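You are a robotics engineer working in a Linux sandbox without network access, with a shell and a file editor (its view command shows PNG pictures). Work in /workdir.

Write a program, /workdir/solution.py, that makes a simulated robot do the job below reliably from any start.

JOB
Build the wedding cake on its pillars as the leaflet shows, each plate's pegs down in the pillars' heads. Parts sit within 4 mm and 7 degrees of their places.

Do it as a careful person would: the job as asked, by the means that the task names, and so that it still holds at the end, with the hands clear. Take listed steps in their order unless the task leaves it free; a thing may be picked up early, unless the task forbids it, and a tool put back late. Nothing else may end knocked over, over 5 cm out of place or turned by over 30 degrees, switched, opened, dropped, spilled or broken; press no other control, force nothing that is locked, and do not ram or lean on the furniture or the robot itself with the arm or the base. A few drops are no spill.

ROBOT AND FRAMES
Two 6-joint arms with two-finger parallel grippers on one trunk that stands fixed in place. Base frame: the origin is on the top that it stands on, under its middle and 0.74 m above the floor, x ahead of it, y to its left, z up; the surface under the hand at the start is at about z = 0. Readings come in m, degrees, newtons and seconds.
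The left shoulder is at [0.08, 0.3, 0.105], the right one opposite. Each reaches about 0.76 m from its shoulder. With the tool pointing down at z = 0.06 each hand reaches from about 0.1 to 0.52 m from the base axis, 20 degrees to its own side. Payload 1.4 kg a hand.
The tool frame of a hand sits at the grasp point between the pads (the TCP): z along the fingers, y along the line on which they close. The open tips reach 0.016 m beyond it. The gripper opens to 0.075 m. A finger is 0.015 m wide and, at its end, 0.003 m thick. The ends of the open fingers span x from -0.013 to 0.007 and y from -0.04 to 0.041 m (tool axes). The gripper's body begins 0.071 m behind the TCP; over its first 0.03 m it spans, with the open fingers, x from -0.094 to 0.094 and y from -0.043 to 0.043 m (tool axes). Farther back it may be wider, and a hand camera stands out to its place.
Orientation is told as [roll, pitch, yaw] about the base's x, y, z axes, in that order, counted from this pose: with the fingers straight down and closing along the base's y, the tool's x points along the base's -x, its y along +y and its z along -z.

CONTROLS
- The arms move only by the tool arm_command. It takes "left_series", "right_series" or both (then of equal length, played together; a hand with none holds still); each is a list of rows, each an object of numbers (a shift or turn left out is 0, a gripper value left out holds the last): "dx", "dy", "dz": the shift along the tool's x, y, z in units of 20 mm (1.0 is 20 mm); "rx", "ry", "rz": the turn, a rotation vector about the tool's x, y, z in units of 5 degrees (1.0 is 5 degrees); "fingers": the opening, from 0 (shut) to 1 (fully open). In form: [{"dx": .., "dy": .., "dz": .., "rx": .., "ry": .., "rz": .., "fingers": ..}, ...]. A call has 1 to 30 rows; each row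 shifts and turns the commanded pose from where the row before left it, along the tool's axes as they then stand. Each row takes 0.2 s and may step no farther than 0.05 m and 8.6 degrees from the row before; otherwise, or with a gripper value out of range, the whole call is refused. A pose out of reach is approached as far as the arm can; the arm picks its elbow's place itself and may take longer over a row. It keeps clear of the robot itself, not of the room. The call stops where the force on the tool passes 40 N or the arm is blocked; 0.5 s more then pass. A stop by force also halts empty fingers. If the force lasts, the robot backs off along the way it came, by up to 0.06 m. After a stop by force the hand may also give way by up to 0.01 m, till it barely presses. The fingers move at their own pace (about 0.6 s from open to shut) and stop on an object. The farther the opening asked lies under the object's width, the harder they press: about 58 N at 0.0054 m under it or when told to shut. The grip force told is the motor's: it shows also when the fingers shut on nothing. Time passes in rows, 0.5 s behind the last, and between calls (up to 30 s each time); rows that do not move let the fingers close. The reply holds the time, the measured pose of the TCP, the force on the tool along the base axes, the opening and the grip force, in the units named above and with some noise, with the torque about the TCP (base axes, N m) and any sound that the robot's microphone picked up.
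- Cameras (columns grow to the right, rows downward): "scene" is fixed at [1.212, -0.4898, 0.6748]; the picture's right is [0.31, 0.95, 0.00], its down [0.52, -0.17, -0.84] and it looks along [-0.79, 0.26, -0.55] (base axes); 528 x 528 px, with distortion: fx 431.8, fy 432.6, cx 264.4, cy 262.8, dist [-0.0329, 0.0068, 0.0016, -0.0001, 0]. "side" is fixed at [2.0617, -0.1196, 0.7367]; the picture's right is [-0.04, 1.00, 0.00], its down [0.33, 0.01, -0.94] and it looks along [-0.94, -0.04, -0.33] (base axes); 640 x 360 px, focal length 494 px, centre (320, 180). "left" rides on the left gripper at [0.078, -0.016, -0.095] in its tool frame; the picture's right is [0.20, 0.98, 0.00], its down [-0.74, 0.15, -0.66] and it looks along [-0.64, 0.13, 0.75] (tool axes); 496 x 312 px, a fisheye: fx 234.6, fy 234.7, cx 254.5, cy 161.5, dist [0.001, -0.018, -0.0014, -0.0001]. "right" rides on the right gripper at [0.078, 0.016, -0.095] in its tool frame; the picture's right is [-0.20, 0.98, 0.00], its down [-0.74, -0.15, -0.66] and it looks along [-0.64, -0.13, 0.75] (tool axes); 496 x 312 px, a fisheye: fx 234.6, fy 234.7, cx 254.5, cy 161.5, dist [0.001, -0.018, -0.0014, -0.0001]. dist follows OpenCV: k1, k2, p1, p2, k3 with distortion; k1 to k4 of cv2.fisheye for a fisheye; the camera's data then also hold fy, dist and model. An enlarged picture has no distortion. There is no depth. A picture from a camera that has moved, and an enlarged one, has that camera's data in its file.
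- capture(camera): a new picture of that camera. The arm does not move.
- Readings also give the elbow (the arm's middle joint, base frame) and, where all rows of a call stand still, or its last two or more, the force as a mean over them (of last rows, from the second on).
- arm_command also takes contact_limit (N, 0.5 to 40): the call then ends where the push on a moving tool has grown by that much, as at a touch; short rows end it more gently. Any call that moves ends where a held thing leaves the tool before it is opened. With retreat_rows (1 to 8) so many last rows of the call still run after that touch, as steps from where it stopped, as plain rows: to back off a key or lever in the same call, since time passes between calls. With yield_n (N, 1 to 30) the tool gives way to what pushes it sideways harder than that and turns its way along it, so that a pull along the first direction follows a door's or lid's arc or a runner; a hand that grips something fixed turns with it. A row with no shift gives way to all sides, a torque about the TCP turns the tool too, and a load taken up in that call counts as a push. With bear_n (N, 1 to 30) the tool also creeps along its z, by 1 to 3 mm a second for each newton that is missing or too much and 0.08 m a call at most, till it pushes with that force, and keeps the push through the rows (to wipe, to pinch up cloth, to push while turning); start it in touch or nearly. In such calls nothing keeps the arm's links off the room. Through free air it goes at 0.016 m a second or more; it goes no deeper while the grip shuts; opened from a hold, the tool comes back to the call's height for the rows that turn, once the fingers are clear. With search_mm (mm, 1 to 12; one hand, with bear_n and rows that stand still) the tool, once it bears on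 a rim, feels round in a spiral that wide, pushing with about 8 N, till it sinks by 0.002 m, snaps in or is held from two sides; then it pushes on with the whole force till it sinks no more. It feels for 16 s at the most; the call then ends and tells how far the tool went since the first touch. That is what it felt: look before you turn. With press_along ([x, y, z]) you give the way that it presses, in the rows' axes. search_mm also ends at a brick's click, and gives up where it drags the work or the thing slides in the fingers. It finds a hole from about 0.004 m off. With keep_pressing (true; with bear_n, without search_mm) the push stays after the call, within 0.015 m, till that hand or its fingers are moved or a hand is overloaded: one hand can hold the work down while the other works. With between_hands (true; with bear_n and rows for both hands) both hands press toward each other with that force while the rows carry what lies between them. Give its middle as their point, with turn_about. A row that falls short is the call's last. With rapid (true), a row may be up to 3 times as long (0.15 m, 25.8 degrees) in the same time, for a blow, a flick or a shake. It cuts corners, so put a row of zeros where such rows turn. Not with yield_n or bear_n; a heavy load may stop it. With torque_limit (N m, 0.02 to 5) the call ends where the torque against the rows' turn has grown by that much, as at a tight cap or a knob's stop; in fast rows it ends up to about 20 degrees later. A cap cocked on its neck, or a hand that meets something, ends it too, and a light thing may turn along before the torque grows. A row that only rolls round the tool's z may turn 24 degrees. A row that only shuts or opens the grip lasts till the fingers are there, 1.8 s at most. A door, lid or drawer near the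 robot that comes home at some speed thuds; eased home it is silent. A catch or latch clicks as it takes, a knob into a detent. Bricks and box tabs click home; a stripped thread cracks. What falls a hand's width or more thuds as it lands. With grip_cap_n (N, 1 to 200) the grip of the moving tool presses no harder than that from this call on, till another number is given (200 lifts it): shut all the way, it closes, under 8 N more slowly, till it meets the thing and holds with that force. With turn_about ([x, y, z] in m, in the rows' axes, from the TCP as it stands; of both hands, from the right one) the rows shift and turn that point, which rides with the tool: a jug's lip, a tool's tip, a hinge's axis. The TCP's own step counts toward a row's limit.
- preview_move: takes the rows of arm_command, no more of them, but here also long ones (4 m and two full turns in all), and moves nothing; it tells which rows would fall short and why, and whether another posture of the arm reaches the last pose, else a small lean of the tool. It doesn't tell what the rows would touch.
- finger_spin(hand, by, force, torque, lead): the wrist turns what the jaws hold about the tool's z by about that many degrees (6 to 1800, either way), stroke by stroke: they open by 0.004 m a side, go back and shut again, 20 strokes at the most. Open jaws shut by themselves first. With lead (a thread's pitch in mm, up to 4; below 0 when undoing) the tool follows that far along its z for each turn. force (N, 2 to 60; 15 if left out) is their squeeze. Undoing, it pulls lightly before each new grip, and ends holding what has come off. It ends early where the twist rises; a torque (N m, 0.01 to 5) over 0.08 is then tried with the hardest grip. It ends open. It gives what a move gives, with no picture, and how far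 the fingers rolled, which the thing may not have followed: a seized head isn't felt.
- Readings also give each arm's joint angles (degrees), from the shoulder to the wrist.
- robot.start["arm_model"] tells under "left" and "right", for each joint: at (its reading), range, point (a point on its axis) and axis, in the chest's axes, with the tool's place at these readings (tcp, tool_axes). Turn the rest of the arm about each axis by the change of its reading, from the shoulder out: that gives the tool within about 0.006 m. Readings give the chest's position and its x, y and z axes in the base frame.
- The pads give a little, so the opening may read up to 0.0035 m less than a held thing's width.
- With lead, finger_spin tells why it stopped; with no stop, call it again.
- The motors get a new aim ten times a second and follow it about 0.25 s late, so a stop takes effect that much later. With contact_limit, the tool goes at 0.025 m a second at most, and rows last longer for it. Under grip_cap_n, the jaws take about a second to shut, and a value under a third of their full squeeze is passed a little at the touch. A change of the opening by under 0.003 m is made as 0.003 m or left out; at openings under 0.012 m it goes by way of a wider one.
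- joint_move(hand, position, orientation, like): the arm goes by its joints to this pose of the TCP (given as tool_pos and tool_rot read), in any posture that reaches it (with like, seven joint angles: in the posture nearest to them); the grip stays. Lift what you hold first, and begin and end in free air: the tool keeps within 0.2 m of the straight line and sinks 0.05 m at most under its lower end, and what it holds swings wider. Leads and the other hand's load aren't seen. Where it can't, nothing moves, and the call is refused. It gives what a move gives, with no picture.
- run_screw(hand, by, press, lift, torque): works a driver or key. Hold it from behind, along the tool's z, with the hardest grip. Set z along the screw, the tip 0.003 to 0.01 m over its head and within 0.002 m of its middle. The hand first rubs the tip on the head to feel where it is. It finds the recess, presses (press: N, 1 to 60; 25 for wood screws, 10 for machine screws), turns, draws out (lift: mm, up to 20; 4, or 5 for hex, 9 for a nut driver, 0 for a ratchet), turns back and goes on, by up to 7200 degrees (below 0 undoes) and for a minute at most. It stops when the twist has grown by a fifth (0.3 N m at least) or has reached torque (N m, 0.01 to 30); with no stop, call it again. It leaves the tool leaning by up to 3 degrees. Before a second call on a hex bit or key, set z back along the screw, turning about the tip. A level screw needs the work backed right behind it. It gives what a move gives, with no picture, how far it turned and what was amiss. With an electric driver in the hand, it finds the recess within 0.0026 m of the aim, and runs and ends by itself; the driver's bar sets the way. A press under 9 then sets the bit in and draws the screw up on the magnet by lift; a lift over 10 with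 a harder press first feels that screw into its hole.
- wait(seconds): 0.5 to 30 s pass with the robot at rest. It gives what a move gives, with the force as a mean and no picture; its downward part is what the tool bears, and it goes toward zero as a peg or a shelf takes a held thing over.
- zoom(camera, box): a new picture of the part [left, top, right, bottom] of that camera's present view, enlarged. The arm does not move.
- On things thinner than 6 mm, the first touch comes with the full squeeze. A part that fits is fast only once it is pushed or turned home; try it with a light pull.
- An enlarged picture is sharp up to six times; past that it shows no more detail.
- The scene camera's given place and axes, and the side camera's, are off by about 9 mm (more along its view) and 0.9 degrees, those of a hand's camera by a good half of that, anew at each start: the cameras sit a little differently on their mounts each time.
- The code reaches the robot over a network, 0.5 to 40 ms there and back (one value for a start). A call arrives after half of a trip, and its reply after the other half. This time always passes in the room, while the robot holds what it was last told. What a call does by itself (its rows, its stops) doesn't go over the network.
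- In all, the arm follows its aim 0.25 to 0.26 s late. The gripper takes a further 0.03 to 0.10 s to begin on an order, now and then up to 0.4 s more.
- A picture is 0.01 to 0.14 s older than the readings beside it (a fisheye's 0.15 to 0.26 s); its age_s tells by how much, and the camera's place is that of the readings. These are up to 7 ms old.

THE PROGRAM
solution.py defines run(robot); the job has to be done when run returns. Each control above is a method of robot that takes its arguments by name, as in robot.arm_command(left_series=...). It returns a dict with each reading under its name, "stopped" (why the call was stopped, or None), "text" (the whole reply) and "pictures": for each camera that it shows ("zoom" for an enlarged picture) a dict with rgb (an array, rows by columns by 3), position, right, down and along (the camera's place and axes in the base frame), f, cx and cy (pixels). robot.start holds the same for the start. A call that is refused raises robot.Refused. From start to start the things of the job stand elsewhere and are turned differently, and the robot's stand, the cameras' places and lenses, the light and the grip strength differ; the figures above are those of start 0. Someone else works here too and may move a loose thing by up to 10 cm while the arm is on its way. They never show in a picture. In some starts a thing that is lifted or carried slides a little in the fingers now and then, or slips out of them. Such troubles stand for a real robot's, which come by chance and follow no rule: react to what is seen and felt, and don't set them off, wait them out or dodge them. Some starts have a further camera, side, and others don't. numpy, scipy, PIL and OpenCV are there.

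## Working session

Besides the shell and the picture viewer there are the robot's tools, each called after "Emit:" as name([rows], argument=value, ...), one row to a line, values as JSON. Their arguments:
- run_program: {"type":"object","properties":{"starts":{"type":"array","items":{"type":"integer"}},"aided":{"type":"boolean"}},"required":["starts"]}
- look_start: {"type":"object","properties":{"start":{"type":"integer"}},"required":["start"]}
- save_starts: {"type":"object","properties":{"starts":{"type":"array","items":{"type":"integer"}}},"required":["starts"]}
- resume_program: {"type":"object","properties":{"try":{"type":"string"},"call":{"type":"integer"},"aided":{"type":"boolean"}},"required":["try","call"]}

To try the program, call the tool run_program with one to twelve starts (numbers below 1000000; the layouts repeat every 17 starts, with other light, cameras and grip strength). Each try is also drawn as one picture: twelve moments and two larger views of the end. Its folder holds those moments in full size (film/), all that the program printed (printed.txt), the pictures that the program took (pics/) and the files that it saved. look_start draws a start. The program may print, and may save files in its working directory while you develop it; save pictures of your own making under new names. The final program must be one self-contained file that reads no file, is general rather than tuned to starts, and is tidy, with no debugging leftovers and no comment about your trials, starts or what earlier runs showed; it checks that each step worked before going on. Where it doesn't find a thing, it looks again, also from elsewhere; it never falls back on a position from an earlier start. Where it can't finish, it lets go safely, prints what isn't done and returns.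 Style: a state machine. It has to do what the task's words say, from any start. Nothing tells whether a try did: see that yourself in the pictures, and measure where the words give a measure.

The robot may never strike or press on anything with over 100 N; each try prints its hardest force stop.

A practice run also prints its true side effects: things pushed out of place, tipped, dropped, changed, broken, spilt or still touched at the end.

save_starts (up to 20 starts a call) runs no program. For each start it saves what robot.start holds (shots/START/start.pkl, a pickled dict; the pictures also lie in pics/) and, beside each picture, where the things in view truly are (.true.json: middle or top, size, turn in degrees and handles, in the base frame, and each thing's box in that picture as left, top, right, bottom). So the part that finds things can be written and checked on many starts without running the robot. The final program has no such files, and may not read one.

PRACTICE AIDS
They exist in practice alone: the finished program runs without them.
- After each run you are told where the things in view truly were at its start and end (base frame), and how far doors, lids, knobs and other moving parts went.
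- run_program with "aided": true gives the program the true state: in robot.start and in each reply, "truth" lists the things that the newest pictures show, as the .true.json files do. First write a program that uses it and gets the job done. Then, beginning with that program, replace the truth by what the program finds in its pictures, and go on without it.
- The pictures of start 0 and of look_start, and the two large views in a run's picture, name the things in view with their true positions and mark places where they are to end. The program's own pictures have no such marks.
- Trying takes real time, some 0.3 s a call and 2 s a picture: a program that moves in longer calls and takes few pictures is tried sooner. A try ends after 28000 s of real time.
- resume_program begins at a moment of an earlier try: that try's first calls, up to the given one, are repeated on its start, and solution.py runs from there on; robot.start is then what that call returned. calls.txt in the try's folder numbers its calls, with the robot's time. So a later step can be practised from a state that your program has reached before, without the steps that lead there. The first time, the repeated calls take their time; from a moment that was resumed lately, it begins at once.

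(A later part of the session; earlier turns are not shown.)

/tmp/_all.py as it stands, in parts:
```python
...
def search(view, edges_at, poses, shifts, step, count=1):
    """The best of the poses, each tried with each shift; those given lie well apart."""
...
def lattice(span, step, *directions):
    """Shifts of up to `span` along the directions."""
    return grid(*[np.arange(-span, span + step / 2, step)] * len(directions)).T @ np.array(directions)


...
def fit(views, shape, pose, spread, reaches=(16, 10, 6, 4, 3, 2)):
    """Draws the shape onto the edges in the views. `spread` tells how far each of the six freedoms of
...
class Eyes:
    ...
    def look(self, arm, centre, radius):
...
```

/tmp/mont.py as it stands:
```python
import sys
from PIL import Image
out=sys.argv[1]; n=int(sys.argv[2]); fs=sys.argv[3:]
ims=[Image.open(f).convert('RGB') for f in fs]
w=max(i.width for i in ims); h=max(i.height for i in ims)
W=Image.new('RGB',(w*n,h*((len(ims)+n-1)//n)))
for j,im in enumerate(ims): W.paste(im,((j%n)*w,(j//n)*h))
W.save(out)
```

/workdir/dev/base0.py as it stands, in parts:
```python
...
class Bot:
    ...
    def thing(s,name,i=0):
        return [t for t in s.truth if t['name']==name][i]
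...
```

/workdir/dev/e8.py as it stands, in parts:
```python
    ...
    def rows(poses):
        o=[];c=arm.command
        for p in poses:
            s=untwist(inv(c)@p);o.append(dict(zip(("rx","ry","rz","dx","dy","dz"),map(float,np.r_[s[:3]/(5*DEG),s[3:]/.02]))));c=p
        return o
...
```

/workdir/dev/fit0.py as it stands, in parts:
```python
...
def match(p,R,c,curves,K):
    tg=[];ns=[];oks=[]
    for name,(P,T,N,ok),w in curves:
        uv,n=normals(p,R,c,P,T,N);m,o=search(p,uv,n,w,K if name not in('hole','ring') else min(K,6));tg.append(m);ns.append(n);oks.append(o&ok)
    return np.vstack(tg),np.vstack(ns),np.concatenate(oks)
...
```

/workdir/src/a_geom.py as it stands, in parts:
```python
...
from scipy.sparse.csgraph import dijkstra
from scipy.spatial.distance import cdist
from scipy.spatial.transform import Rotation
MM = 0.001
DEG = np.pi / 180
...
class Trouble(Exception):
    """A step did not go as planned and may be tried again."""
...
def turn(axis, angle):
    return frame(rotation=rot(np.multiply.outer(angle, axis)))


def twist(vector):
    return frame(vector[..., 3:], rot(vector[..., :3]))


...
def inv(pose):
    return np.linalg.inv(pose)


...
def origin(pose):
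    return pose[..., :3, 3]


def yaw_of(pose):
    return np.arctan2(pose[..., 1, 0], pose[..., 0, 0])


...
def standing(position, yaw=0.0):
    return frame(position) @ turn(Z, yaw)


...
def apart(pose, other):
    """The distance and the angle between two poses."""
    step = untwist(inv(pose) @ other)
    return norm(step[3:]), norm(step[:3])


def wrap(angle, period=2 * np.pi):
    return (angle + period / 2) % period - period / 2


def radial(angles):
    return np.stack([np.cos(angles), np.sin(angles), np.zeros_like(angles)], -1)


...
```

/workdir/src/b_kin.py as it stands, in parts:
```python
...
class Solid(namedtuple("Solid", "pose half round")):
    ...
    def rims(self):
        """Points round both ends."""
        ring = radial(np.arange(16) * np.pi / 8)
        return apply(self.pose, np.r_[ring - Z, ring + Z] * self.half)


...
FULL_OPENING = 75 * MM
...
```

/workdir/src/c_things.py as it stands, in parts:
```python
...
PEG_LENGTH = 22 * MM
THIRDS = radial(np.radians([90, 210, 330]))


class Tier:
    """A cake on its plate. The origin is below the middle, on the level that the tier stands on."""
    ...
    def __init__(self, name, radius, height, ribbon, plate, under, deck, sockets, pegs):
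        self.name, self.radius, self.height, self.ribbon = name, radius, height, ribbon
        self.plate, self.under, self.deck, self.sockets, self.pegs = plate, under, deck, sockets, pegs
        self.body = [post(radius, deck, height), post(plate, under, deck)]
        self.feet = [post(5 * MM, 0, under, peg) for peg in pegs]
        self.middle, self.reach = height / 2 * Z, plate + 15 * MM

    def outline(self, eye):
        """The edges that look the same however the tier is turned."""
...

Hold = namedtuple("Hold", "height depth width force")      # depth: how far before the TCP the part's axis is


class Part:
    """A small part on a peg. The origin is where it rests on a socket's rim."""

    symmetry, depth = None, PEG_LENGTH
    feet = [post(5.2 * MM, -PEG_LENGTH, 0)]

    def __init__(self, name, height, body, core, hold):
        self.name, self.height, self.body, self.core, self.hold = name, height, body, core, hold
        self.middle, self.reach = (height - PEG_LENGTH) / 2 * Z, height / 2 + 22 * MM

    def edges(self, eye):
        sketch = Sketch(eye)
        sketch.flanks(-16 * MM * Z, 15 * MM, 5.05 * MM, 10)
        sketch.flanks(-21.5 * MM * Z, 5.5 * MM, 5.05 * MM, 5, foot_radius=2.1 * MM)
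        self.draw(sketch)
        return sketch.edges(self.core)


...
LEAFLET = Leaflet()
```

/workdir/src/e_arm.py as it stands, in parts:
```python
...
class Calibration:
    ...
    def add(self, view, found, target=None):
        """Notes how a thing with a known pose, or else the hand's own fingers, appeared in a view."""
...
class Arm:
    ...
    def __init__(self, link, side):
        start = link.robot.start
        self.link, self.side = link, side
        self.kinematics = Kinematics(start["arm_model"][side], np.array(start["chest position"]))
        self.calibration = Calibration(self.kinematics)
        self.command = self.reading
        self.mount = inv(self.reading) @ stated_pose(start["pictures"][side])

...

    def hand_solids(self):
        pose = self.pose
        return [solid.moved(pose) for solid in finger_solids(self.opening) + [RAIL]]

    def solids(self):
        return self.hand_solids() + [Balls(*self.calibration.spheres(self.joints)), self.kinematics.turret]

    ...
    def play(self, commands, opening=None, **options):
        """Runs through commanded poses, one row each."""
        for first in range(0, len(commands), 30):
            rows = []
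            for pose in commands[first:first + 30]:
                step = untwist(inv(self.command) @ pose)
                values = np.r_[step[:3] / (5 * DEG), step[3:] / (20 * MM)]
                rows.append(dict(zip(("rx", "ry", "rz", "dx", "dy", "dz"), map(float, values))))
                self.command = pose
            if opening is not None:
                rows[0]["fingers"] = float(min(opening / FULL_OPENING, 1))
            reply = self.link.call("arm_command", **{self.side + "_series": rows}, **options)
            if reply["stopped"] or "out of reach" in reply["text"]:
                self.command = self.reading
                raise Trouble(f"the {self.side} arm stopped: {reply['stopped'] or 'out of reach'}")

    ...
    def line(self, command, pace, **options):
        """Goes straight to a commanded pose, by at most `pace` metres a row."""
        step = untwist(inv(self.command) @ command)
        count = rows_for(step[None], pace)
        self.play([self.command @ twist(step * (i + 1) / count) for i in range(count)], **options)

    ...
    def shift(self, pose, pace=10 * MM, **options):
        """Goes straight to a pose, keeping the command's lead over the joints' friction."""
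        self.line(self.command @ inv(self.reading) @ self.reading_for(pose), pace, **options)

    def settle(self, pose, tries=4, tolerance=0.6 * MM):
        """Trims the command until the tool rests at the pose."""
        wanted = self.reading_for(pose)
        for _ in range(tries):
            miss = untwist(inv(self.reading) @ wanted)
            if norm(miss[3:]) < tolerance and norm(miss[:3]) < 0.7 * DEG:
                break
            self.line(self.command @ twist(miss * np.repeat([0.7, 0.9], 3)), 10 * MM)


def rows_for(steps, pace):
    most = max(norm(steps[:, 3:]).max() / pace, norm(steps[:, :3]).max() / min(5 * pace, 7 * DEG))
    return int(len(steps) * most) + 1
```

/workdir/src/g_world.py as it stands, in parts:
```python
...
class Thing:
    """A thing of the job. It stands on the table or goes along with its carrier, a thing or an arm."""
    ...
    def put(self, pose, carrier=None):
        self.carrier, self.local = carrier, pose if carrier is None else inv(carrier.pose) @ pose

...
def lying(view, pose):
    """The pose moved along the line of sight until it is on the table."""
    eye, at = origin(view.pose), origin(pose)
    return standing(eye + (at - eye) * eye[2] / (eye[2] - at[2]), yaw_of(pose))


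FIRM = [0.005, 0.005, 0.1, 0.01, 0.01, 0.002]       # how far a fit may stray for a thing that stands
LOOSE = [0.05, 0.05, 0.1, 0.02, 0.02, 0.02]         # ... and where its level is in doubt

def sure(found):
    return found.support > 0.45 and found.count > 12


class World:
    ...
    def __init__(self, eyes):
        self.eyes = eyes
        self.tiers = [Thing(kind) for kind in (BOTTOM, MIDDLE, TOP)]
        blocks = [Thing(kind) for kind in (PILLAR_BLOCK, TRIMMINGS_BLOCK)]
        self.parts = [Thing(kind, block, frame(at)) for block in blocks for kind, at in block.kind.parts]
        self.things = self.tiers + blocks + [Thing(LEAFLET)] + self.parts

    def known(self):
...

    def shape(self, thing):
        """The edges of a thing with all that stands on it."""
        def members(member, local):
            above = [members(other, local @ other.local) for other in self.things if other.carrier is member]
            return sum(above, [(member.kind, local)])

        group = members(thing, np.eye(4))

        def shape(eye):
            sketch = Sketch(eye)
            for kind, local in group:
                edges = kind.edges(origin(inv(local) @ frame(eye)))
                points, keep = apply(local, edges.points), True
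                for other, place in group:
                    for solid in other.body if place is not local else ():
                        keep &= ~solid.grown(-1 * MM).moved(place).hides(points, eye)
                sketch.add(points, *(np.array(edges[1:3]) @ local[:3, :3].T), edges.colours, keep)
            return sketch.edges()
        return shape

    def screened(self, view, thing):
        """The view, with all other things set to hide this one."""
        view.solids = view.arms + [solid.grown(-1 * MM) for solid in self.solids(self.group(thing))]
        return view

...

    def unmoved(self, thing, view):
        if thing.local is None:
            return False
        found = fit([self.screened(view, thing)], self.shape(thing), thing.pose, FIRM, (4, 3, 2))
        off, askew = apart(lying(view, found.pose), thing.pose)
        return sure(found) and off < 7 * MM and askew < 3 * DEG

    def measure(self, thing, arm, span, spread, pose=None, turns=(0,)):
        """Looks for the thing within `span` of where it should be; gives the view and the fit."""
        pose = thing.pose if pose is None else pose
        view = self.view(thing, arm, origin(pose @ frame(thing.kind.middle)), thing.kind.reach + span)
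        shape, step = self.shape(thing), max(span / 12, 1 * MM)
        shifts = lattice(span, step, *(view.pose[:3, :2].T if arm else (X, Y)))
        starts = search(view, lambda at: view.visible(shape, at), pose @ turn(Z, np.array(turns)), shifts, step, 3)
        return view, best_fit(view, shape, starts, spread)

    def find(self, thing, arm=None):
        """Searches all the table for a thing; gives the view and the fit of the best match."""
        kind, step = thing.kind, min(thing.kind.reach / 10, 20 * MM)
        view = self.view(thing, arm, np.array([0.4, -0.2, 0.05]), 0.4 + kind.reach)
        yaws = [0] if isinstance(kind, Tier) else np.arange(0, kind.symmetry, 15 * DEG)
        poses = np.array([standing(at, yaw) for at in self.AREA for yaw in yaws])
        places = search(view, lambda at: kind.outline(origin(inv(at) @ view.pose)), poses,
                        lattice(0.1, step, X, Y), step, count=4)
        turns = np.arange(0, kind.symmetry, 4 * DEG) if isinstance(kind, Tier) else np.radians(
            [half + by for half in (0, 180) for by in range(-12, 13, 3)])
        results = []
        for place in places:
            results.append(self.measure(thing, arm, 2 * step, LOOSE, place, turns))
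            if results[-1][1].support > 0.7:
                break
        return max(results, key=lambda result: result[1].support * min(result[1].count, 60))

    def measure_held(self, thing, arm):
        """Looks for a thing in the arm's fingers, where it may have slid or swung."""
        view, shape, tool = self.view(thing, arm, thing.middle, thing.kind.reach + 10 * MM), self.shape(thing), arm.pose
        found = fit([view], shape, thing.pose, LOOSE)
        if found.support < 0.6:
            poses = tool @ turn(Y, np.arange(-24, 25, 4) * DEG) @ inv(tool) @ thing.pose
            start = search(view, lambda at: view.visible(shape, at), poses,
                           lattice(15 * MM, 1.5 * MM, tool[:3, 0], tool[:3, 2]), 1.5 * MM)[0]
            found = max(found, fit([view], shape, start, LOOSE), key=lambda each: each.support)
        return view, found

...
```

View /workdir/runs/012_start13/film.png

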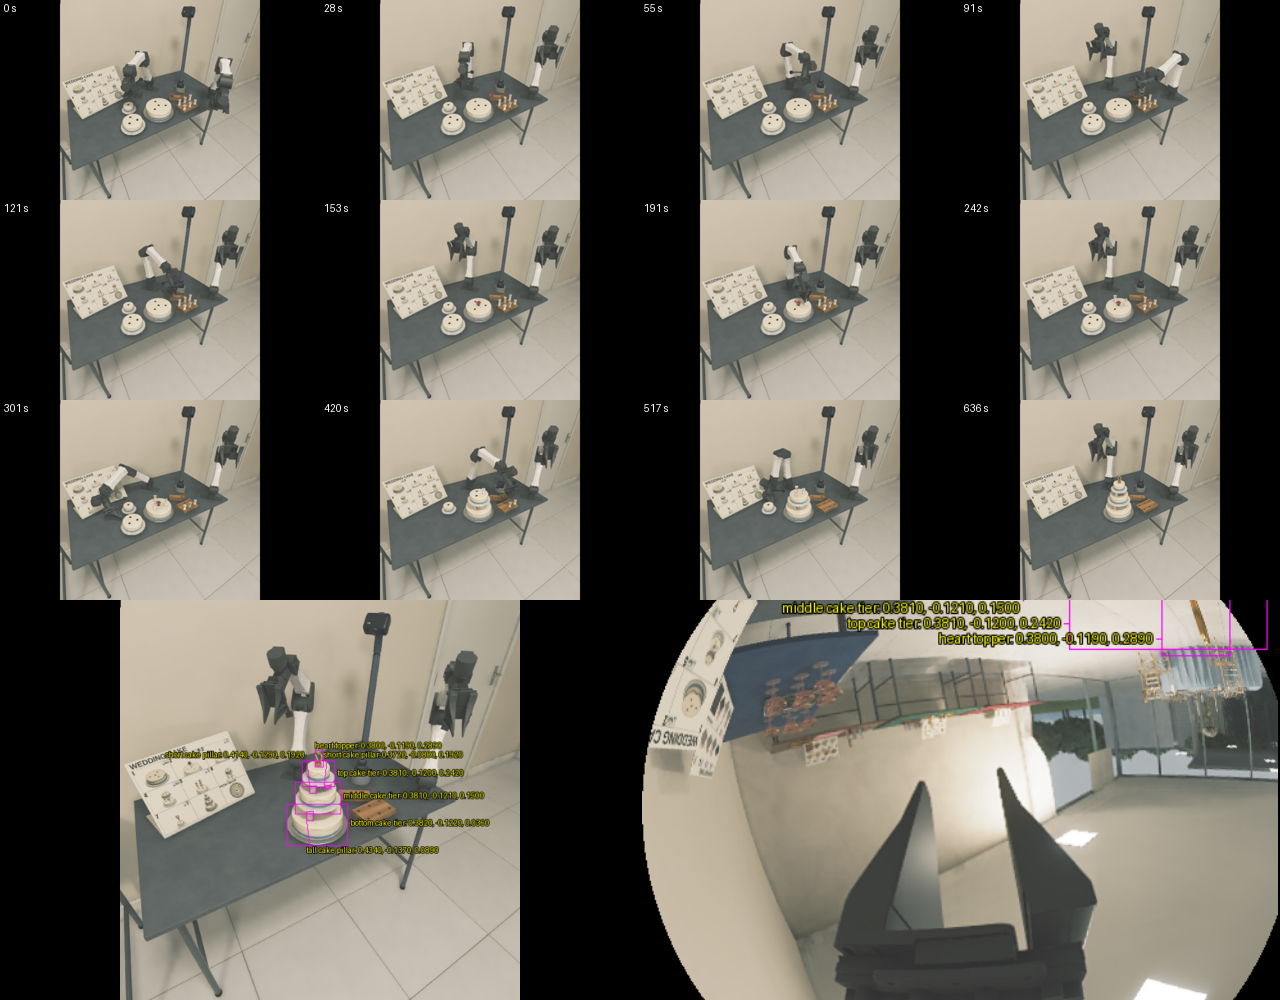

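```bash
cd /workdir && ls runs/00[2-4]*/ | head -60; grep -v '^      play' runs/012_start13/log.txt | sed -n '/== pinch 4/,/== survey 5/p' | cut -c1-220
```

```text
runs/002_start13/:
bottom_cake_tier.png
calls.txt
film
film.png
leaf.png
leaf0.png
leaf1.png
leaf2.png
leaf3.png
leaf4.png
leaf5.png
leaf6.png
middle_cake_tier.png
pics
pillar_block.png
printed.txt
solution.py
top_cake_tier.png
trimmings_block.png

runs/003_start11/:
pics

runs/004_start0/:
calls.txt
film
film.png
g0.json
g0.png
g1.json
g1.png
g2.json
g2.png
g3.json
g3.png
g4.json
g4.png
h0.json
h0.png
h1.json
h1.png
h2.json
h2.png
h3.json
h3.png
pics
printed.txt
solution.py
== pinch 4 t 289.2 cpu 44
    PINCH slope 35.0 up 0.8 (np.float64(0.04), np.float64(0.13))
    route right 1 [-23.  47.  58.  58.  37.  18.]
   110_pinch_middle_tier_right s=0.77 n=349 [ 583.2 -263.    -1.3] yaw 19.5 lean 0.43 d [-1.7 -1.4 -1.3] [-0.34  0.27 -0.12] TRUE [ 3. -6. -2.] yaw 139.0 tilt 0 
   111_pinch_middle_tier_right s=0.81 n=200 [ 613.3 -225.4  125.8] yaw 17.5 lean 2.41 d [6.8 6.1 2.4] [-1.85  0.82 -1.18] TRUE [ 4. -4. -1.] yaw 137.0 tilt 2 inhand [ 33.2 -17.6  87.5]
== hand_over 4 t 315.0 cpu 47
    route right 1 [-13.  26. 121. -65.  25.  96.]
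   112_hand_over_middle_tier_right s=0.81 n=198 [ 548.3 -149.8  161.5] yaw 15.6 lean 1.07 d [-0.1  0.3 -0. ] [-0.03  0.05  0.27] TRUE [ 5. -6.  0.] yaw 135.0 tilt 1 inhand [ 33.5 -17.6  87.7]
    route left 2 [-15.  40.  96. -46. 152. -98.]
   113_hand_over_middle_tier_left s=0.82 n=224 [ 543.5 -150.1  160.9] yaw 15.8 lean 0.88 d [-4.7 -0.3 -0.6] [ 0.95 -0.37  0.21] TRUE [-0. -6. -1.] yaw 135.0 tilt 1 
   114_hand_over_middle_tier_left s=0.85 n=212 [ 543.9 -149.2  160.7] yaw 16.2 lean 0.98 d [ 0.4  0.7 -0.4] [-0.03  0.15  0.38] TRUE [ 0. -6. -1.] yaw 135.0 tilt 1 
    route right 2 [  0. -20.  70.  65.  90.   0.]
== seat 4 t 345.9 cpu 52
    route left 1 [-26.  17. 131. -58. 142. -97.]
   115_seat_bottom_tier_left s=0.68 n=623 [ 383.4 -129.5    1.5] yaw 15.0 lean 0.47 d [-1.2 -0.9  1.5] [-0.23 -0.41  0.56] TRUE [ 1. -7.  2.] yaw 134.0 tilt 0 
   116_seat_middle_tier_left s=0.81 n=193 [ 384.3 -128.3  151.6] yaw 15.4 lean 1.05 d [-0.   0.4 -1.5] [0.98 0.66 1.11] TRUE [ 2. -7.  2.] yaw 133.0 tilt 1 inhand [-0.2 14.7 87.8]
   117_seat_bottom_tier_left s=0.68 n=578 [ 382.7 -129.7    1.2] yaw 14.2 lean 0.23 d [-0.7 -0.2 -0.3] [ 0.13  0.21 -0.8 ] TRUE [ 1. -8.  1.] yaw 134.0 tilt 0 
   118_seat_middle_tier_left s=0.84 n=193 [ 382.2 -128.7  133.9] yaw 13.9 lean 0.07 d [-0.   0.3 -0.5] [ 0.12  0.14 -1.06] TRUE [ 1. -7.  1.] yaw 133.0 tilt 1 inhand [-0.2 15.3 87.5]
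== check 4 t 363.6 cpu 52
   119_check_bottom_tier_left s=0.68 n=740 [ 384.2 -128.    -0.3] yaw 15.2 lean 0.12 d [ 1.5  1.7 -1.5] [0.03 0.11 1.07] TRUE [ 2. -6. -0.] yaw 134.0 tilt 0 
   120_check_middle_tier_left s=0.90 n=200 [ 383.2 -126.   116.1] yaw 15.2 lean 0.64 d [-0.8  1.9 -0.6] [0.65 0.36 0.  ] TRUE [ 2. -6. -0.] yaw 134.0 tilt 0 
== survey 5 t 364.4 cpu 53
```

```bash
cd /workdir/runs/002_start13 && python3 -c "
from PIL import Image
for f in ['leaf.png']+['leaf%d.png'%i for i in range(7)]: print(f,Image.open(f).size)
"; python3 /tmp/mont.py /tmp/m.png 3 leaf.png leaf1.png leaf3.png leaf4.png leaf5.png leaf6.png
```

```text
leaf.png (528, 528)
leaf0.png (528, 528)
leaf1.png (528, 528)
leaf2.png (528, 528)
leaf3.png (528, 528)
leaf4.png (528, 528)
leaf5.png (528, 528)
leaf6.png (528, 528)
```

View /tmp/m.png

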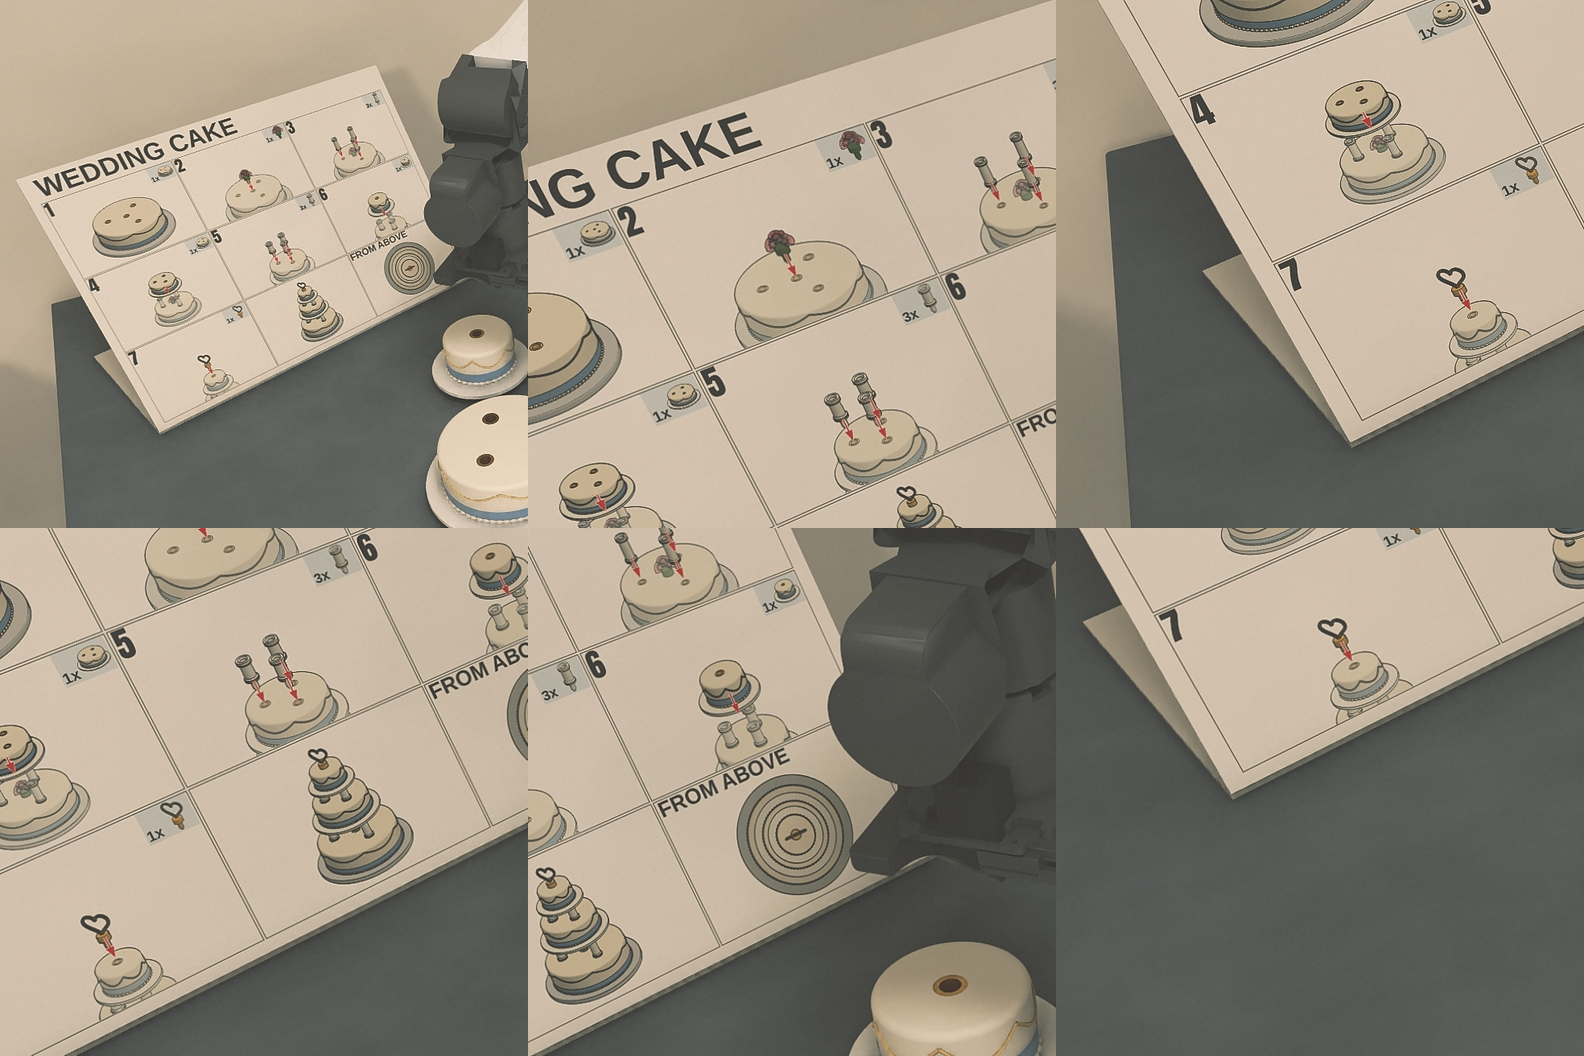

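```bash
cd /workdir && sed -n '/== pinch 4/,/== survey 5/p' runs/012_start13/log.txt | grep -E 'play|==' | sed -e 's/  */ /g' | cut -c1-190 | tail -42
```

```text
== hand_over 4 t 315.0 cpu 47
 play6 right t 320.6 p [ 522.2 -240.5 176.2] read-cmd [-0.7 -0.3 -7.5] [-0.32 0.98 0.27] F [5.4, -2.3, -4.8] T [-0.29, 0.09, 0.03] w 0.0043 58.2 
 play1 right t 321.3 p [ 522.1 -240.4 176.1] read-cmd [-0.8 -0.2 -7.6] [-0.32 0.98 0.27] F [3.2, -1.0, -3.6] T [-0.28, 0.08, 0.01] w 0.0043 57.8 
 play19 24 left t 326.3 p [511.3 -11.5 175.1] read-cmd [ 1.1 0.4 -0.2] [0.11 0.04 0.27] F [-5.6, 2.5, 1.2] T [0.03, -0.03, 0.04] w 0.0238 0.0 
 play1 left t 327.0 p [510.7 -11.7 175.6] read-cmd [1.7 0.7 0. ] [0.19 0.18 0.24] F [-2.3, 0.8, 0.8] T [0.02, 0.02, 0.01] w 0.0238 0.0 
 play1 left t 327.8 p [510.5 -11.7 175.6] read-cmd [2.1 0.9 0.3] [0.25 0.28 0.22] F [1.3, 0.0, 0.5] T [0.0, 0.02, 0.01] w 0.0238 0.0 
 play1 left t 328.5 p [510.2 -11.7 175.1] read-cmd [ 1.8 0.9 -0.2] [0.23 0.38 0.22] F [2.0, 0.1, 0.5] T [-0.01, 0.01, 0.06] w 0.0238 0.1 
 play4 left t 330.0 p [510.8 -42.6 178. ] read-cmd [-0.6 0.8 1.1] [ 0.02 -0.13 -0.25] F [-2.6, 1.9, -0.3] T [-0.06, -0.05, -0.02] w 0.0238 0.1 
 play1 left t 330.7 p [513.2 -42.6 176.5] read-cmd [-0.3 0.7 1. ] [-0.24 0.01 -0.18] F [-3.1, 0.7, 0.7] T [0.02, 0.0, 0.0] w 0.0238 0.0 
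 play1 left t 331.4 p [513.2 -42.6 176.5] read-cmd [-0.3 0.7 1. ] [-0.24 0.01 -0.18] F [-3.4, 1.9, 0.5] T [0.03, 0.02, -0.06] w 0.0238 0.0 
 play2 left t 332.5 p [517.7 -54.4 175.9] read-cmd [0.5 1.5 0.9] [-0.16 -0.14 -0.18] F [-4.0, 2.0, 0.6] T [0.0, 0.02, -0.04] w 0.0238 0.1 
 play1 left t 333.3 p [517.3 -55.6 176. ] read-cmd [0.9 1.1 0.9] [-0.21 -0.27 -0.17] F [-2.7, 1.8, 0.8] T [-0.03, 0.0, -0.07] w 0.0238 0.1 
 play2 left t 334.2 p [519.4 -64.7 176.8] read-cmd [0.6 1.2 1.9] [-0.24 -0.53 -0.26] F [-3.9, 1.5, 0.6] T [-0.02, -0.05, -0.04] w 0.0238 0.0 
 play1 left t 334.9 p [519.5 -65.3 174.5] read-cmd [0.5 0.7 0.6] [ 0.11 -0.11 0.11] F [1.1, -0.7, -0.2] T [0.0, -0.05, -0.03] w 0.0238 0.0 
 play1 left t 335.7 p [520.8 -64.8 176.1] read-cmd [1.6 0.8 0.9] [-0.11 -0.09 0.12] F [4.2, -2.2, -1.7] T [-0.02, -0.04, -0.06] w 0.0238 0.1 
 play1 left t 336.4 p [519.5 -65.3 174.6] read-cmd [ 1.5 0.3 -0.4] [-0.08 0.34 0.17] F [4.2, -1.1, -0.6] T [0.01, 0.04, -0.01] w 0.0238 0.1 
 play6 0 left t 338.4 p [519.4 -64.9 175.2] read-cmd [1.3 0.7 0.2] [ 0.02 -0.05 0.17] F [0.5, -0.3, 1.0] T [-0.15, 0.0, 0.04] w 0.0047 57.9 
 play3 24 right t 340.1 p [ 521.6 -240.4 178.1] read-cmd [-1.4 -0.1 -5.6] [0.13 0.75 0.18] F [-1.1, -0.4, -3.5] T [-0.07, -0.01, 0.03] w 0.0245 1.8 
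 play5 right t 341.6 p [ 492.7 -279.5 178.6] read-cmd [-0.2 0.5 -2.9] [0.36 0.19 0. ] F [1.7, 0.6, -0.1] T [0.01, 0.08, -0.07] w 0.0245 0.1 
 play18 right t 345.9 p [ 343.5 -308.3 406.5] read-cmd [ 0.1 -1.4 -0.9] [ 0.43 0.3 -0.09] F [0.7, -1.2, -3.3] T [0.04, -0.09, 0.03] w 0.0245 0.1 
== seat 4 t 345.9 cpu 52
 play9 left t 348.3 p [364. -42.8 168.9] read-cmd [ 1.5 0.4 -12. ] [1.69 2.36 0.09] F [4.7, -0.3, -2.5] T [0.32, 0.18, -0.02] w 0.0047 57.8 
 play2 left t 349.3 p [362.3 -42.8 168.8] read-cmd [ 1.1 1. -9.8] [1.88 2.26 0.29] F [0.3, 1.3, 0.0] T [0.32, 0.11, -0.02] w 0.0047 58.4 
 play1 left t 350.0 p [362.6 -44.1 165.6] read-cmd [ 1.2 0.2 -10.9] [1.77 2.44 0.05] F [-2.5, 1.8, 0.1] T [0.32, 0.14, -0.03] w 0.0047 57.9 
 play1 left t 350.8 p [362.7 -43.9 166.9] read-cmd [ 1.4 -0.3 -10.4] [ 1.6 2.21 -0.04] F [-0.9, 0.8, -0.1] T [0.29, 0.09, -0.01] w 0.0047 57.8 
 play1 left t 351.5 p [362.3 -43.3 166.6] read-cmd [ 1.2 -0.2 -10.3] [ 1.54 2.2 -0.06] F [4.0, -1.6, -0.6] T [0.3, 0.11, -0.03] w 0.0047 58.1 
 play1 left t 352.2 p [362.3 -43.3 166.5] read-cmd [ 1.2 -0.2 -10.4] [ 1.54 2.2 -0.06] F [2.6, -0.9, 0.4] T [0.3, 0.08, -0.02] w 0.0047 57.5 
 play3 left t 353.7 p [360.7 -43.6 147.3] read-cmd [ 0.3 0.3 -10.4] [ 1.64 2.39 -0.07] F [-3.8, 1.3, 0.5] T [0.35, 0.16, 0.03] w 0.0047 58.1 
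 play1 left t 354.5 p [360.8 -43.6 147.4] read-cmd [ 0.4 0.3 -10.3] [ 1.64 2.39 -0.07] F [-1.7, 0.4, 0.2] T [0.31, 0.12, 0.03] w 0.0047 57.9 
 play1 left t 355.6 p [360.4 -45.1 142.9] read-cmd [ 0.2 -0.2 -8.9] [1.57 2.2 0.1 ] F [3.8, -0.9, 0.2] T [0.35, 0.23, -0.05] w 0.0047 57.8 
 play1 left t 356.3 p [361. -44.2 140.7] read-cmd [ 0.8 0. -9.8] [1.53 2.07 0.21] F [0.8, 0.8, 0.4] T [0.32, 0.13, 0.01] w 0.0047 58.0 
 play1 left t 357.1 p [359.6 -44.5 137.1] read-cmd [-0.1 0.1 -9.7] [1.6 2.21 0.35] F [0.8, 0.1, 0.5] T [0.29, 0.13, -0.01] w 0.0047 58.2 
 play1 left t 357.8 p [360.4 -44.9 136.9] read-cmd [ 0.1 -0.4 -9.9] [1.58 2.18 0.16] F [-5.3, 2.4, 1.2] T [0.36, 0.11, 0.04] w 0.0047 58.3 
 play1 left t 358.6 p [361.1 -44.3 132.9] read-cmd [ 0.7 -0. -9.6] [1.58 2.2 0.02] F [4.6, -2.2, -1.2] T [0.24, 0.06, 0.04] w 0.0047 57.9 
 play1 left t 359.3 p [360.9 -44.6 132.5] read-cmd [ 1.1 -0.2 -9.8] [ 1.58 2.21 -0.09] F [-1.8, 0.9, 0.9] T [0.3, 0.06, -0.02] w 0.0047 58.3 
 play1 left t 360.0 p [360.2 -44.2 131.9] read-cmd [ 0.9 -0. -10.4] [ 1.66 2.34 -0.2 ] F [1.5, -1.4, -0.5] T [0.27, 0.1, -0.01] w 0.0047 58.0 
 play1 left t 360.8 p [360.1 -44.4 132.1] read-cmd [ 0.7 -0. -10.9] [ 1.65 2.23 -0. ] F [1.8, 0.0, -0.7] T [0.35, 0.1, 0.0] w 0.0047 58.2 
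 play3 24 left t 362.1 p [360.2 -44.6 140. ] read-cmd [ 0.8 -0.1 -3.3] [0.59 0.48 0.05] F [-0.6, 0.4, -0.2] T [0.06, 0.03, -0.03] w 0.0238 1.2 
 play5 left t 363.6 p [348.2 3.1 139.7] read-cmd [ 1.1 -0.8 -0.8] [ 0.3 -0.12 0.09] F [2.1, -1.0, -1.0] T [0.05, 0.07, 0.08] w 0.0238 0.2 
== check 4 t 363.6 cpu 52
 play1 left t 364.4 p [348.3 3.1 139.7] read-cmd [ 1.2 -0.8 -0.8] [ 0.3 -0.12 0.09] F [1.6, -1.5, -1.0] T [0.01, 0.0, 0.03] w 0.0238 0.1 
== survey 5 t 364.4 cpu 53
```

```bash
cd /workdir && python3 - <<'EOF'
import re
def sub(f,a,b,c=1):
    s=open(f).read(); assert s.count(a)>=1,(f,a); open(f,'w').write(s.replace(a,b) if c==0 else s.replace(a,b,c))
# ---- things
sub('src/c_things.py','''Hold = namedtuple("Hold", "height depth width force")      # depth: how far before the TCP the part's axis is


class Part:''','''class Part:''')
sub('src/c_things.py','''THIRDS = radial(np.radians([90, 210, 330]))
''','''THIRDS = radial(np.radians([90, 210, 330]))

Hold = namedtuple("Hold", "height depth width force")      # depth: how far before the TCP the thing's axis is
''')
sub('src/c_things.py','''        self.middle, self.reach = height / 2 * Z, plate + 15 * MM
''','''        self.middle, self.reach = height / 2 * Z, plate + 15 * MM
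        self.hold = Hold((under + deck) / 2, radius + 20 * MM, deck - under, 200)
''')
# ---- arm
sub('src/e_arm.py','''        self.command = self.reading
        self.mount''','''        self.command, self.wide = self.reading, FULL_OPENING
        self.mount''')
sub('src/e_arm.py','''    def hand_solids(self):''','''    def holds(self, width):
        return max(width - 6 * MM, 2.5 * MM) < self.opening < width + 4 * MM

    def hand_solids(self):''')
sub('src/e_arm.py','''                rows[0]["fingers"] = float(min(opening / FULL_OPENING, 1))
''','''                rows[0]["fingers"] = float(min(opening / FULL_OPENING, 1))
                self.wide = opening or self.wide
''')
sub('src/e_arm.py','''            self.line(self.command @ twist(miss * np.repeat([0.7, 0.9], 3)), 10 * MM)
''','''            self.line(self.command @ twist(miss * np.repeat([0.7, 0.9], 3)), 10 * MM)

    def approach(self, poses):
        """Goes through the poses, trimming at each, and comes to rest at the last."""
        for pose in poses:
            self.shift(pose, 8 * MM)
            self.settle(pose, tries=1)
        self.settle(poses[-1], tries=2)

    def lower(self, poses):
        """Lets a load down through the poses, and stops before it would be pressed on anything."""
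        for pose in poses:
            self.shift(pose, 5 * MM)
            if origin(self.pose)[2] - origin(pose)[2] > 4.5 * MM:
                raise Trouble("the peg does not go in")
            self.settle(pose, tries=1)

    def relax(self):
        """Stops bearing a load that rests on something."""
        self.line(self.reading, 3 * MM)
''')
# ---- world
sub('src/g_world.py','''    def unmoved(self, thing, view):
        if thing.local is None:
            return False
        found = fit([self.screened(view, thing)], self.shape(thing), thing.pose, FIRM, (4, 3, 2))
        off, askew = apart(lying(view, found.pose), thing.pose)
        return sure(found) and off < 7 * MM and askew < 3 * DEG
''','''    def unmoved(self, thing, view):
        """Whether a thing on the table shows in its place, or is too much hidden there to tell."""
        shape = self.shape(thing)
        found = fit([self.screened(view, thing)], shape, thing.pose, FIRM, (4, 3, 2))
        off, askew = apart(lying(view, found.pose), thing.pose)
        hidden = found.count <= 0.3 * len(shape(origin(inv(thing.pose) @ view.pose)).points)
        return hidden or sure(found) and off < 7 * MM and askew < 3 * DEG

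    def doubtful(self):
        """The things on the table that the scene camera does not show where they are thought to be."""
        view = self.eyes.look(None, *self.OVERVIEW)
        return [thing for thing in self.standing if thing.carrier is None
                and (thing.local is None or not self.unmoved(thing, view))]
''')
sub('src/g_world.py','''        self.things = self.tiers + blocks + [Thing(LEAFLET)] + self.parts
''','''        self.leaflet = Thing(LEAFLET)
        self.standing = [self.leaflet] + self.tiers + blocks
        self.things = self.standing + self.parts
        self.ground = np.zeros((0, 2))      # points that things have stood on
''')
sub('src/g_world.py','''    def solids(self):
        pose = self.pose''','''    def lose(self):
        self.carrier = self.local = None

    def solids(self):
        pose = self.pose''')
sub('src/g_world.py','''    def shape(self, thing):''','''    def stand(self, thing, pose):
        """Puts a thing on the table. Of the turns that look alike, it gets the one nearest to its last."""
        before = self.leaflet.local if thing.local is None else thing.pose
        thing.put(standing(origin(pose) * [1, 1, 0], yaw_of(pose if before is None else alike(thing, pose, before))))
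        self.ground = np.concatenate([self.ground] + [solid.rims()[:, :2] for solid in thing.solids()])

    def on_table(self, points):
        hull = ConvexHull(self.ground).equations
        return (points[..., :2] @ hull[:, :2].T + hull[:, 2]).max((-1, -2)) < 0

    def shape(self, thing):''')
sub('src/g_world.py','''FIRM = [0.005''','''def alike(thing, pose, other):
    """Of the poses in which a thing looks as it does in this one, the nearest to the other."""
    askew = yaw_of(other) - yaw_of(pose)
    return pose @ turn(Z, askew - wrap(askew, thing.kind.symmetry))


FIRM = [0.005''')
sub('src/g_world.py','''def sure(found):
    return found.support > 0.45 and found.count > 12''','''def sure(found, support=0.45):
    return found.support > support and found.count > 12''')
a=open('src/g_world.py').read()
i=a.index('    def find(self');j=a.index('    def measure_held')
a=a[:i]+'''    def find(self, thing, arm=None, near=None):
        """Searches all the table for a thing, or a part of it; gives the view and the fit of the best match."""
        kind, step = thing.kind, min(thing.kind.reach / 10, 20 * MM)
        centre, radius = self.OVERVIEW if near is None else (near, 0.1)
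        view = self.view(thing, arm, centre, radius + kind.reach)
        if isinstance(kind, Tier):
            yaws, turns = [0 if thing.local is None else yaw_of(thing.pose)], np.arange(-60, 60, 4) * DEG
        else:
            yaws, turns = np.arange(0, 360, 15) * DEG, np.add.outer((0, 180), range(-12, 13, 3)).ravel() * DEG
        poses = np.array([standing(at, yaw) for at in (self.AREA if near is None else [near * [1, 1, 0]]) for yaw in yaws])
        places = search(view, lambda at: kind.outline(origin(inv(at) @ view.pose)), poses,
                        lattice(0.1, step, X, Y), step, count=5)
        results = []
        for place in places:
            results.append(self.measure(thing, arm, 2 * step, LOOSE, place, turns))
            if sure(results[-1][1], 0.7):
                break
        return max(results, key=lambda result: result[1].support * min(result[1].count, 60))

'''+a[j:]
open('src/g_world.py','w').write(a)
sub('src/a_geom.py','from scipy.spatial.distance','from scipy.spatial import ConvexHull\nfrom scipy.spatial.distance')
sub('src/b_kin.py','''        ring = radial(np.arange(16) * np.pi / 8)
''','''        ring = radial(np.arange(16) * np.pi / 8)
        ring = ring if self.round else ring / np.abs(ring).max(1, keepdims=True)
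''')
EOF
grep -h -E '_(begin|survey)_' runs/012_start13/log.txt runs/013_*/log.txt | awk '{print $1,$2,$3}' | sed -E 's/^[0-9]+_(begin|survey)_//' | sort | awk '{k=$1; v[k]=v[k]" "substr($2,3)} END{for(k in v) print k, v[k]}' | cut -c1-600
```

```text
trimmings_block_scene  0.07 0.19 0.23 0.23 0.27 0.29 0.30 0.31 0.36 0.36 0.40 0.41 0.41 0.47 0.50 0.51 0.59 0.59 0.59 0.60 0.62 0.62 0.63 0.66 0.67 0.67 0.69 0.70 0.70 0.70 0.71 0.71 0.71 0.71 0.72 0.72 0.72
middle_tier_scene  0.95 0.96 0.96 0.96 0.96 0.96 0.96 0.97 0.97 0.97 0.97 0.98 0.98 0.98
bottom_tier_scene  0.58 0.59 0.68 0.70 0.75 0.76 0.76 0.78 0.80 0.81 0.82 0.85 0.85 0.85 0.87 0.88 0.89 0.89 0.90 0.93
pillar_block_scene  0.04 0.05 0.05 0.06 0.06 0.08 0.09 0.59 0.61 0.61 0.61 0.64 0.65 0.65 0.66 0.68 0.69 0.70 0.72 0.74 0.78 0.79 0.82 0.90 0.90 0.90
top_tier_scene  0.91 0.94 0.95 0.96 0.96 0.96 0.96 0.96 0.96 0.96 0.96 0.96 0.96 0.96 0.96 0.96 0.97 0.97
leaflet_scene  0.93 0.94 0.96 0.96 0.97 0.97 0.97 0.97 0.97 0.97 0.98 0.98 0.98 0.99 1.00 1.00 1.00 1.00 1.00
```

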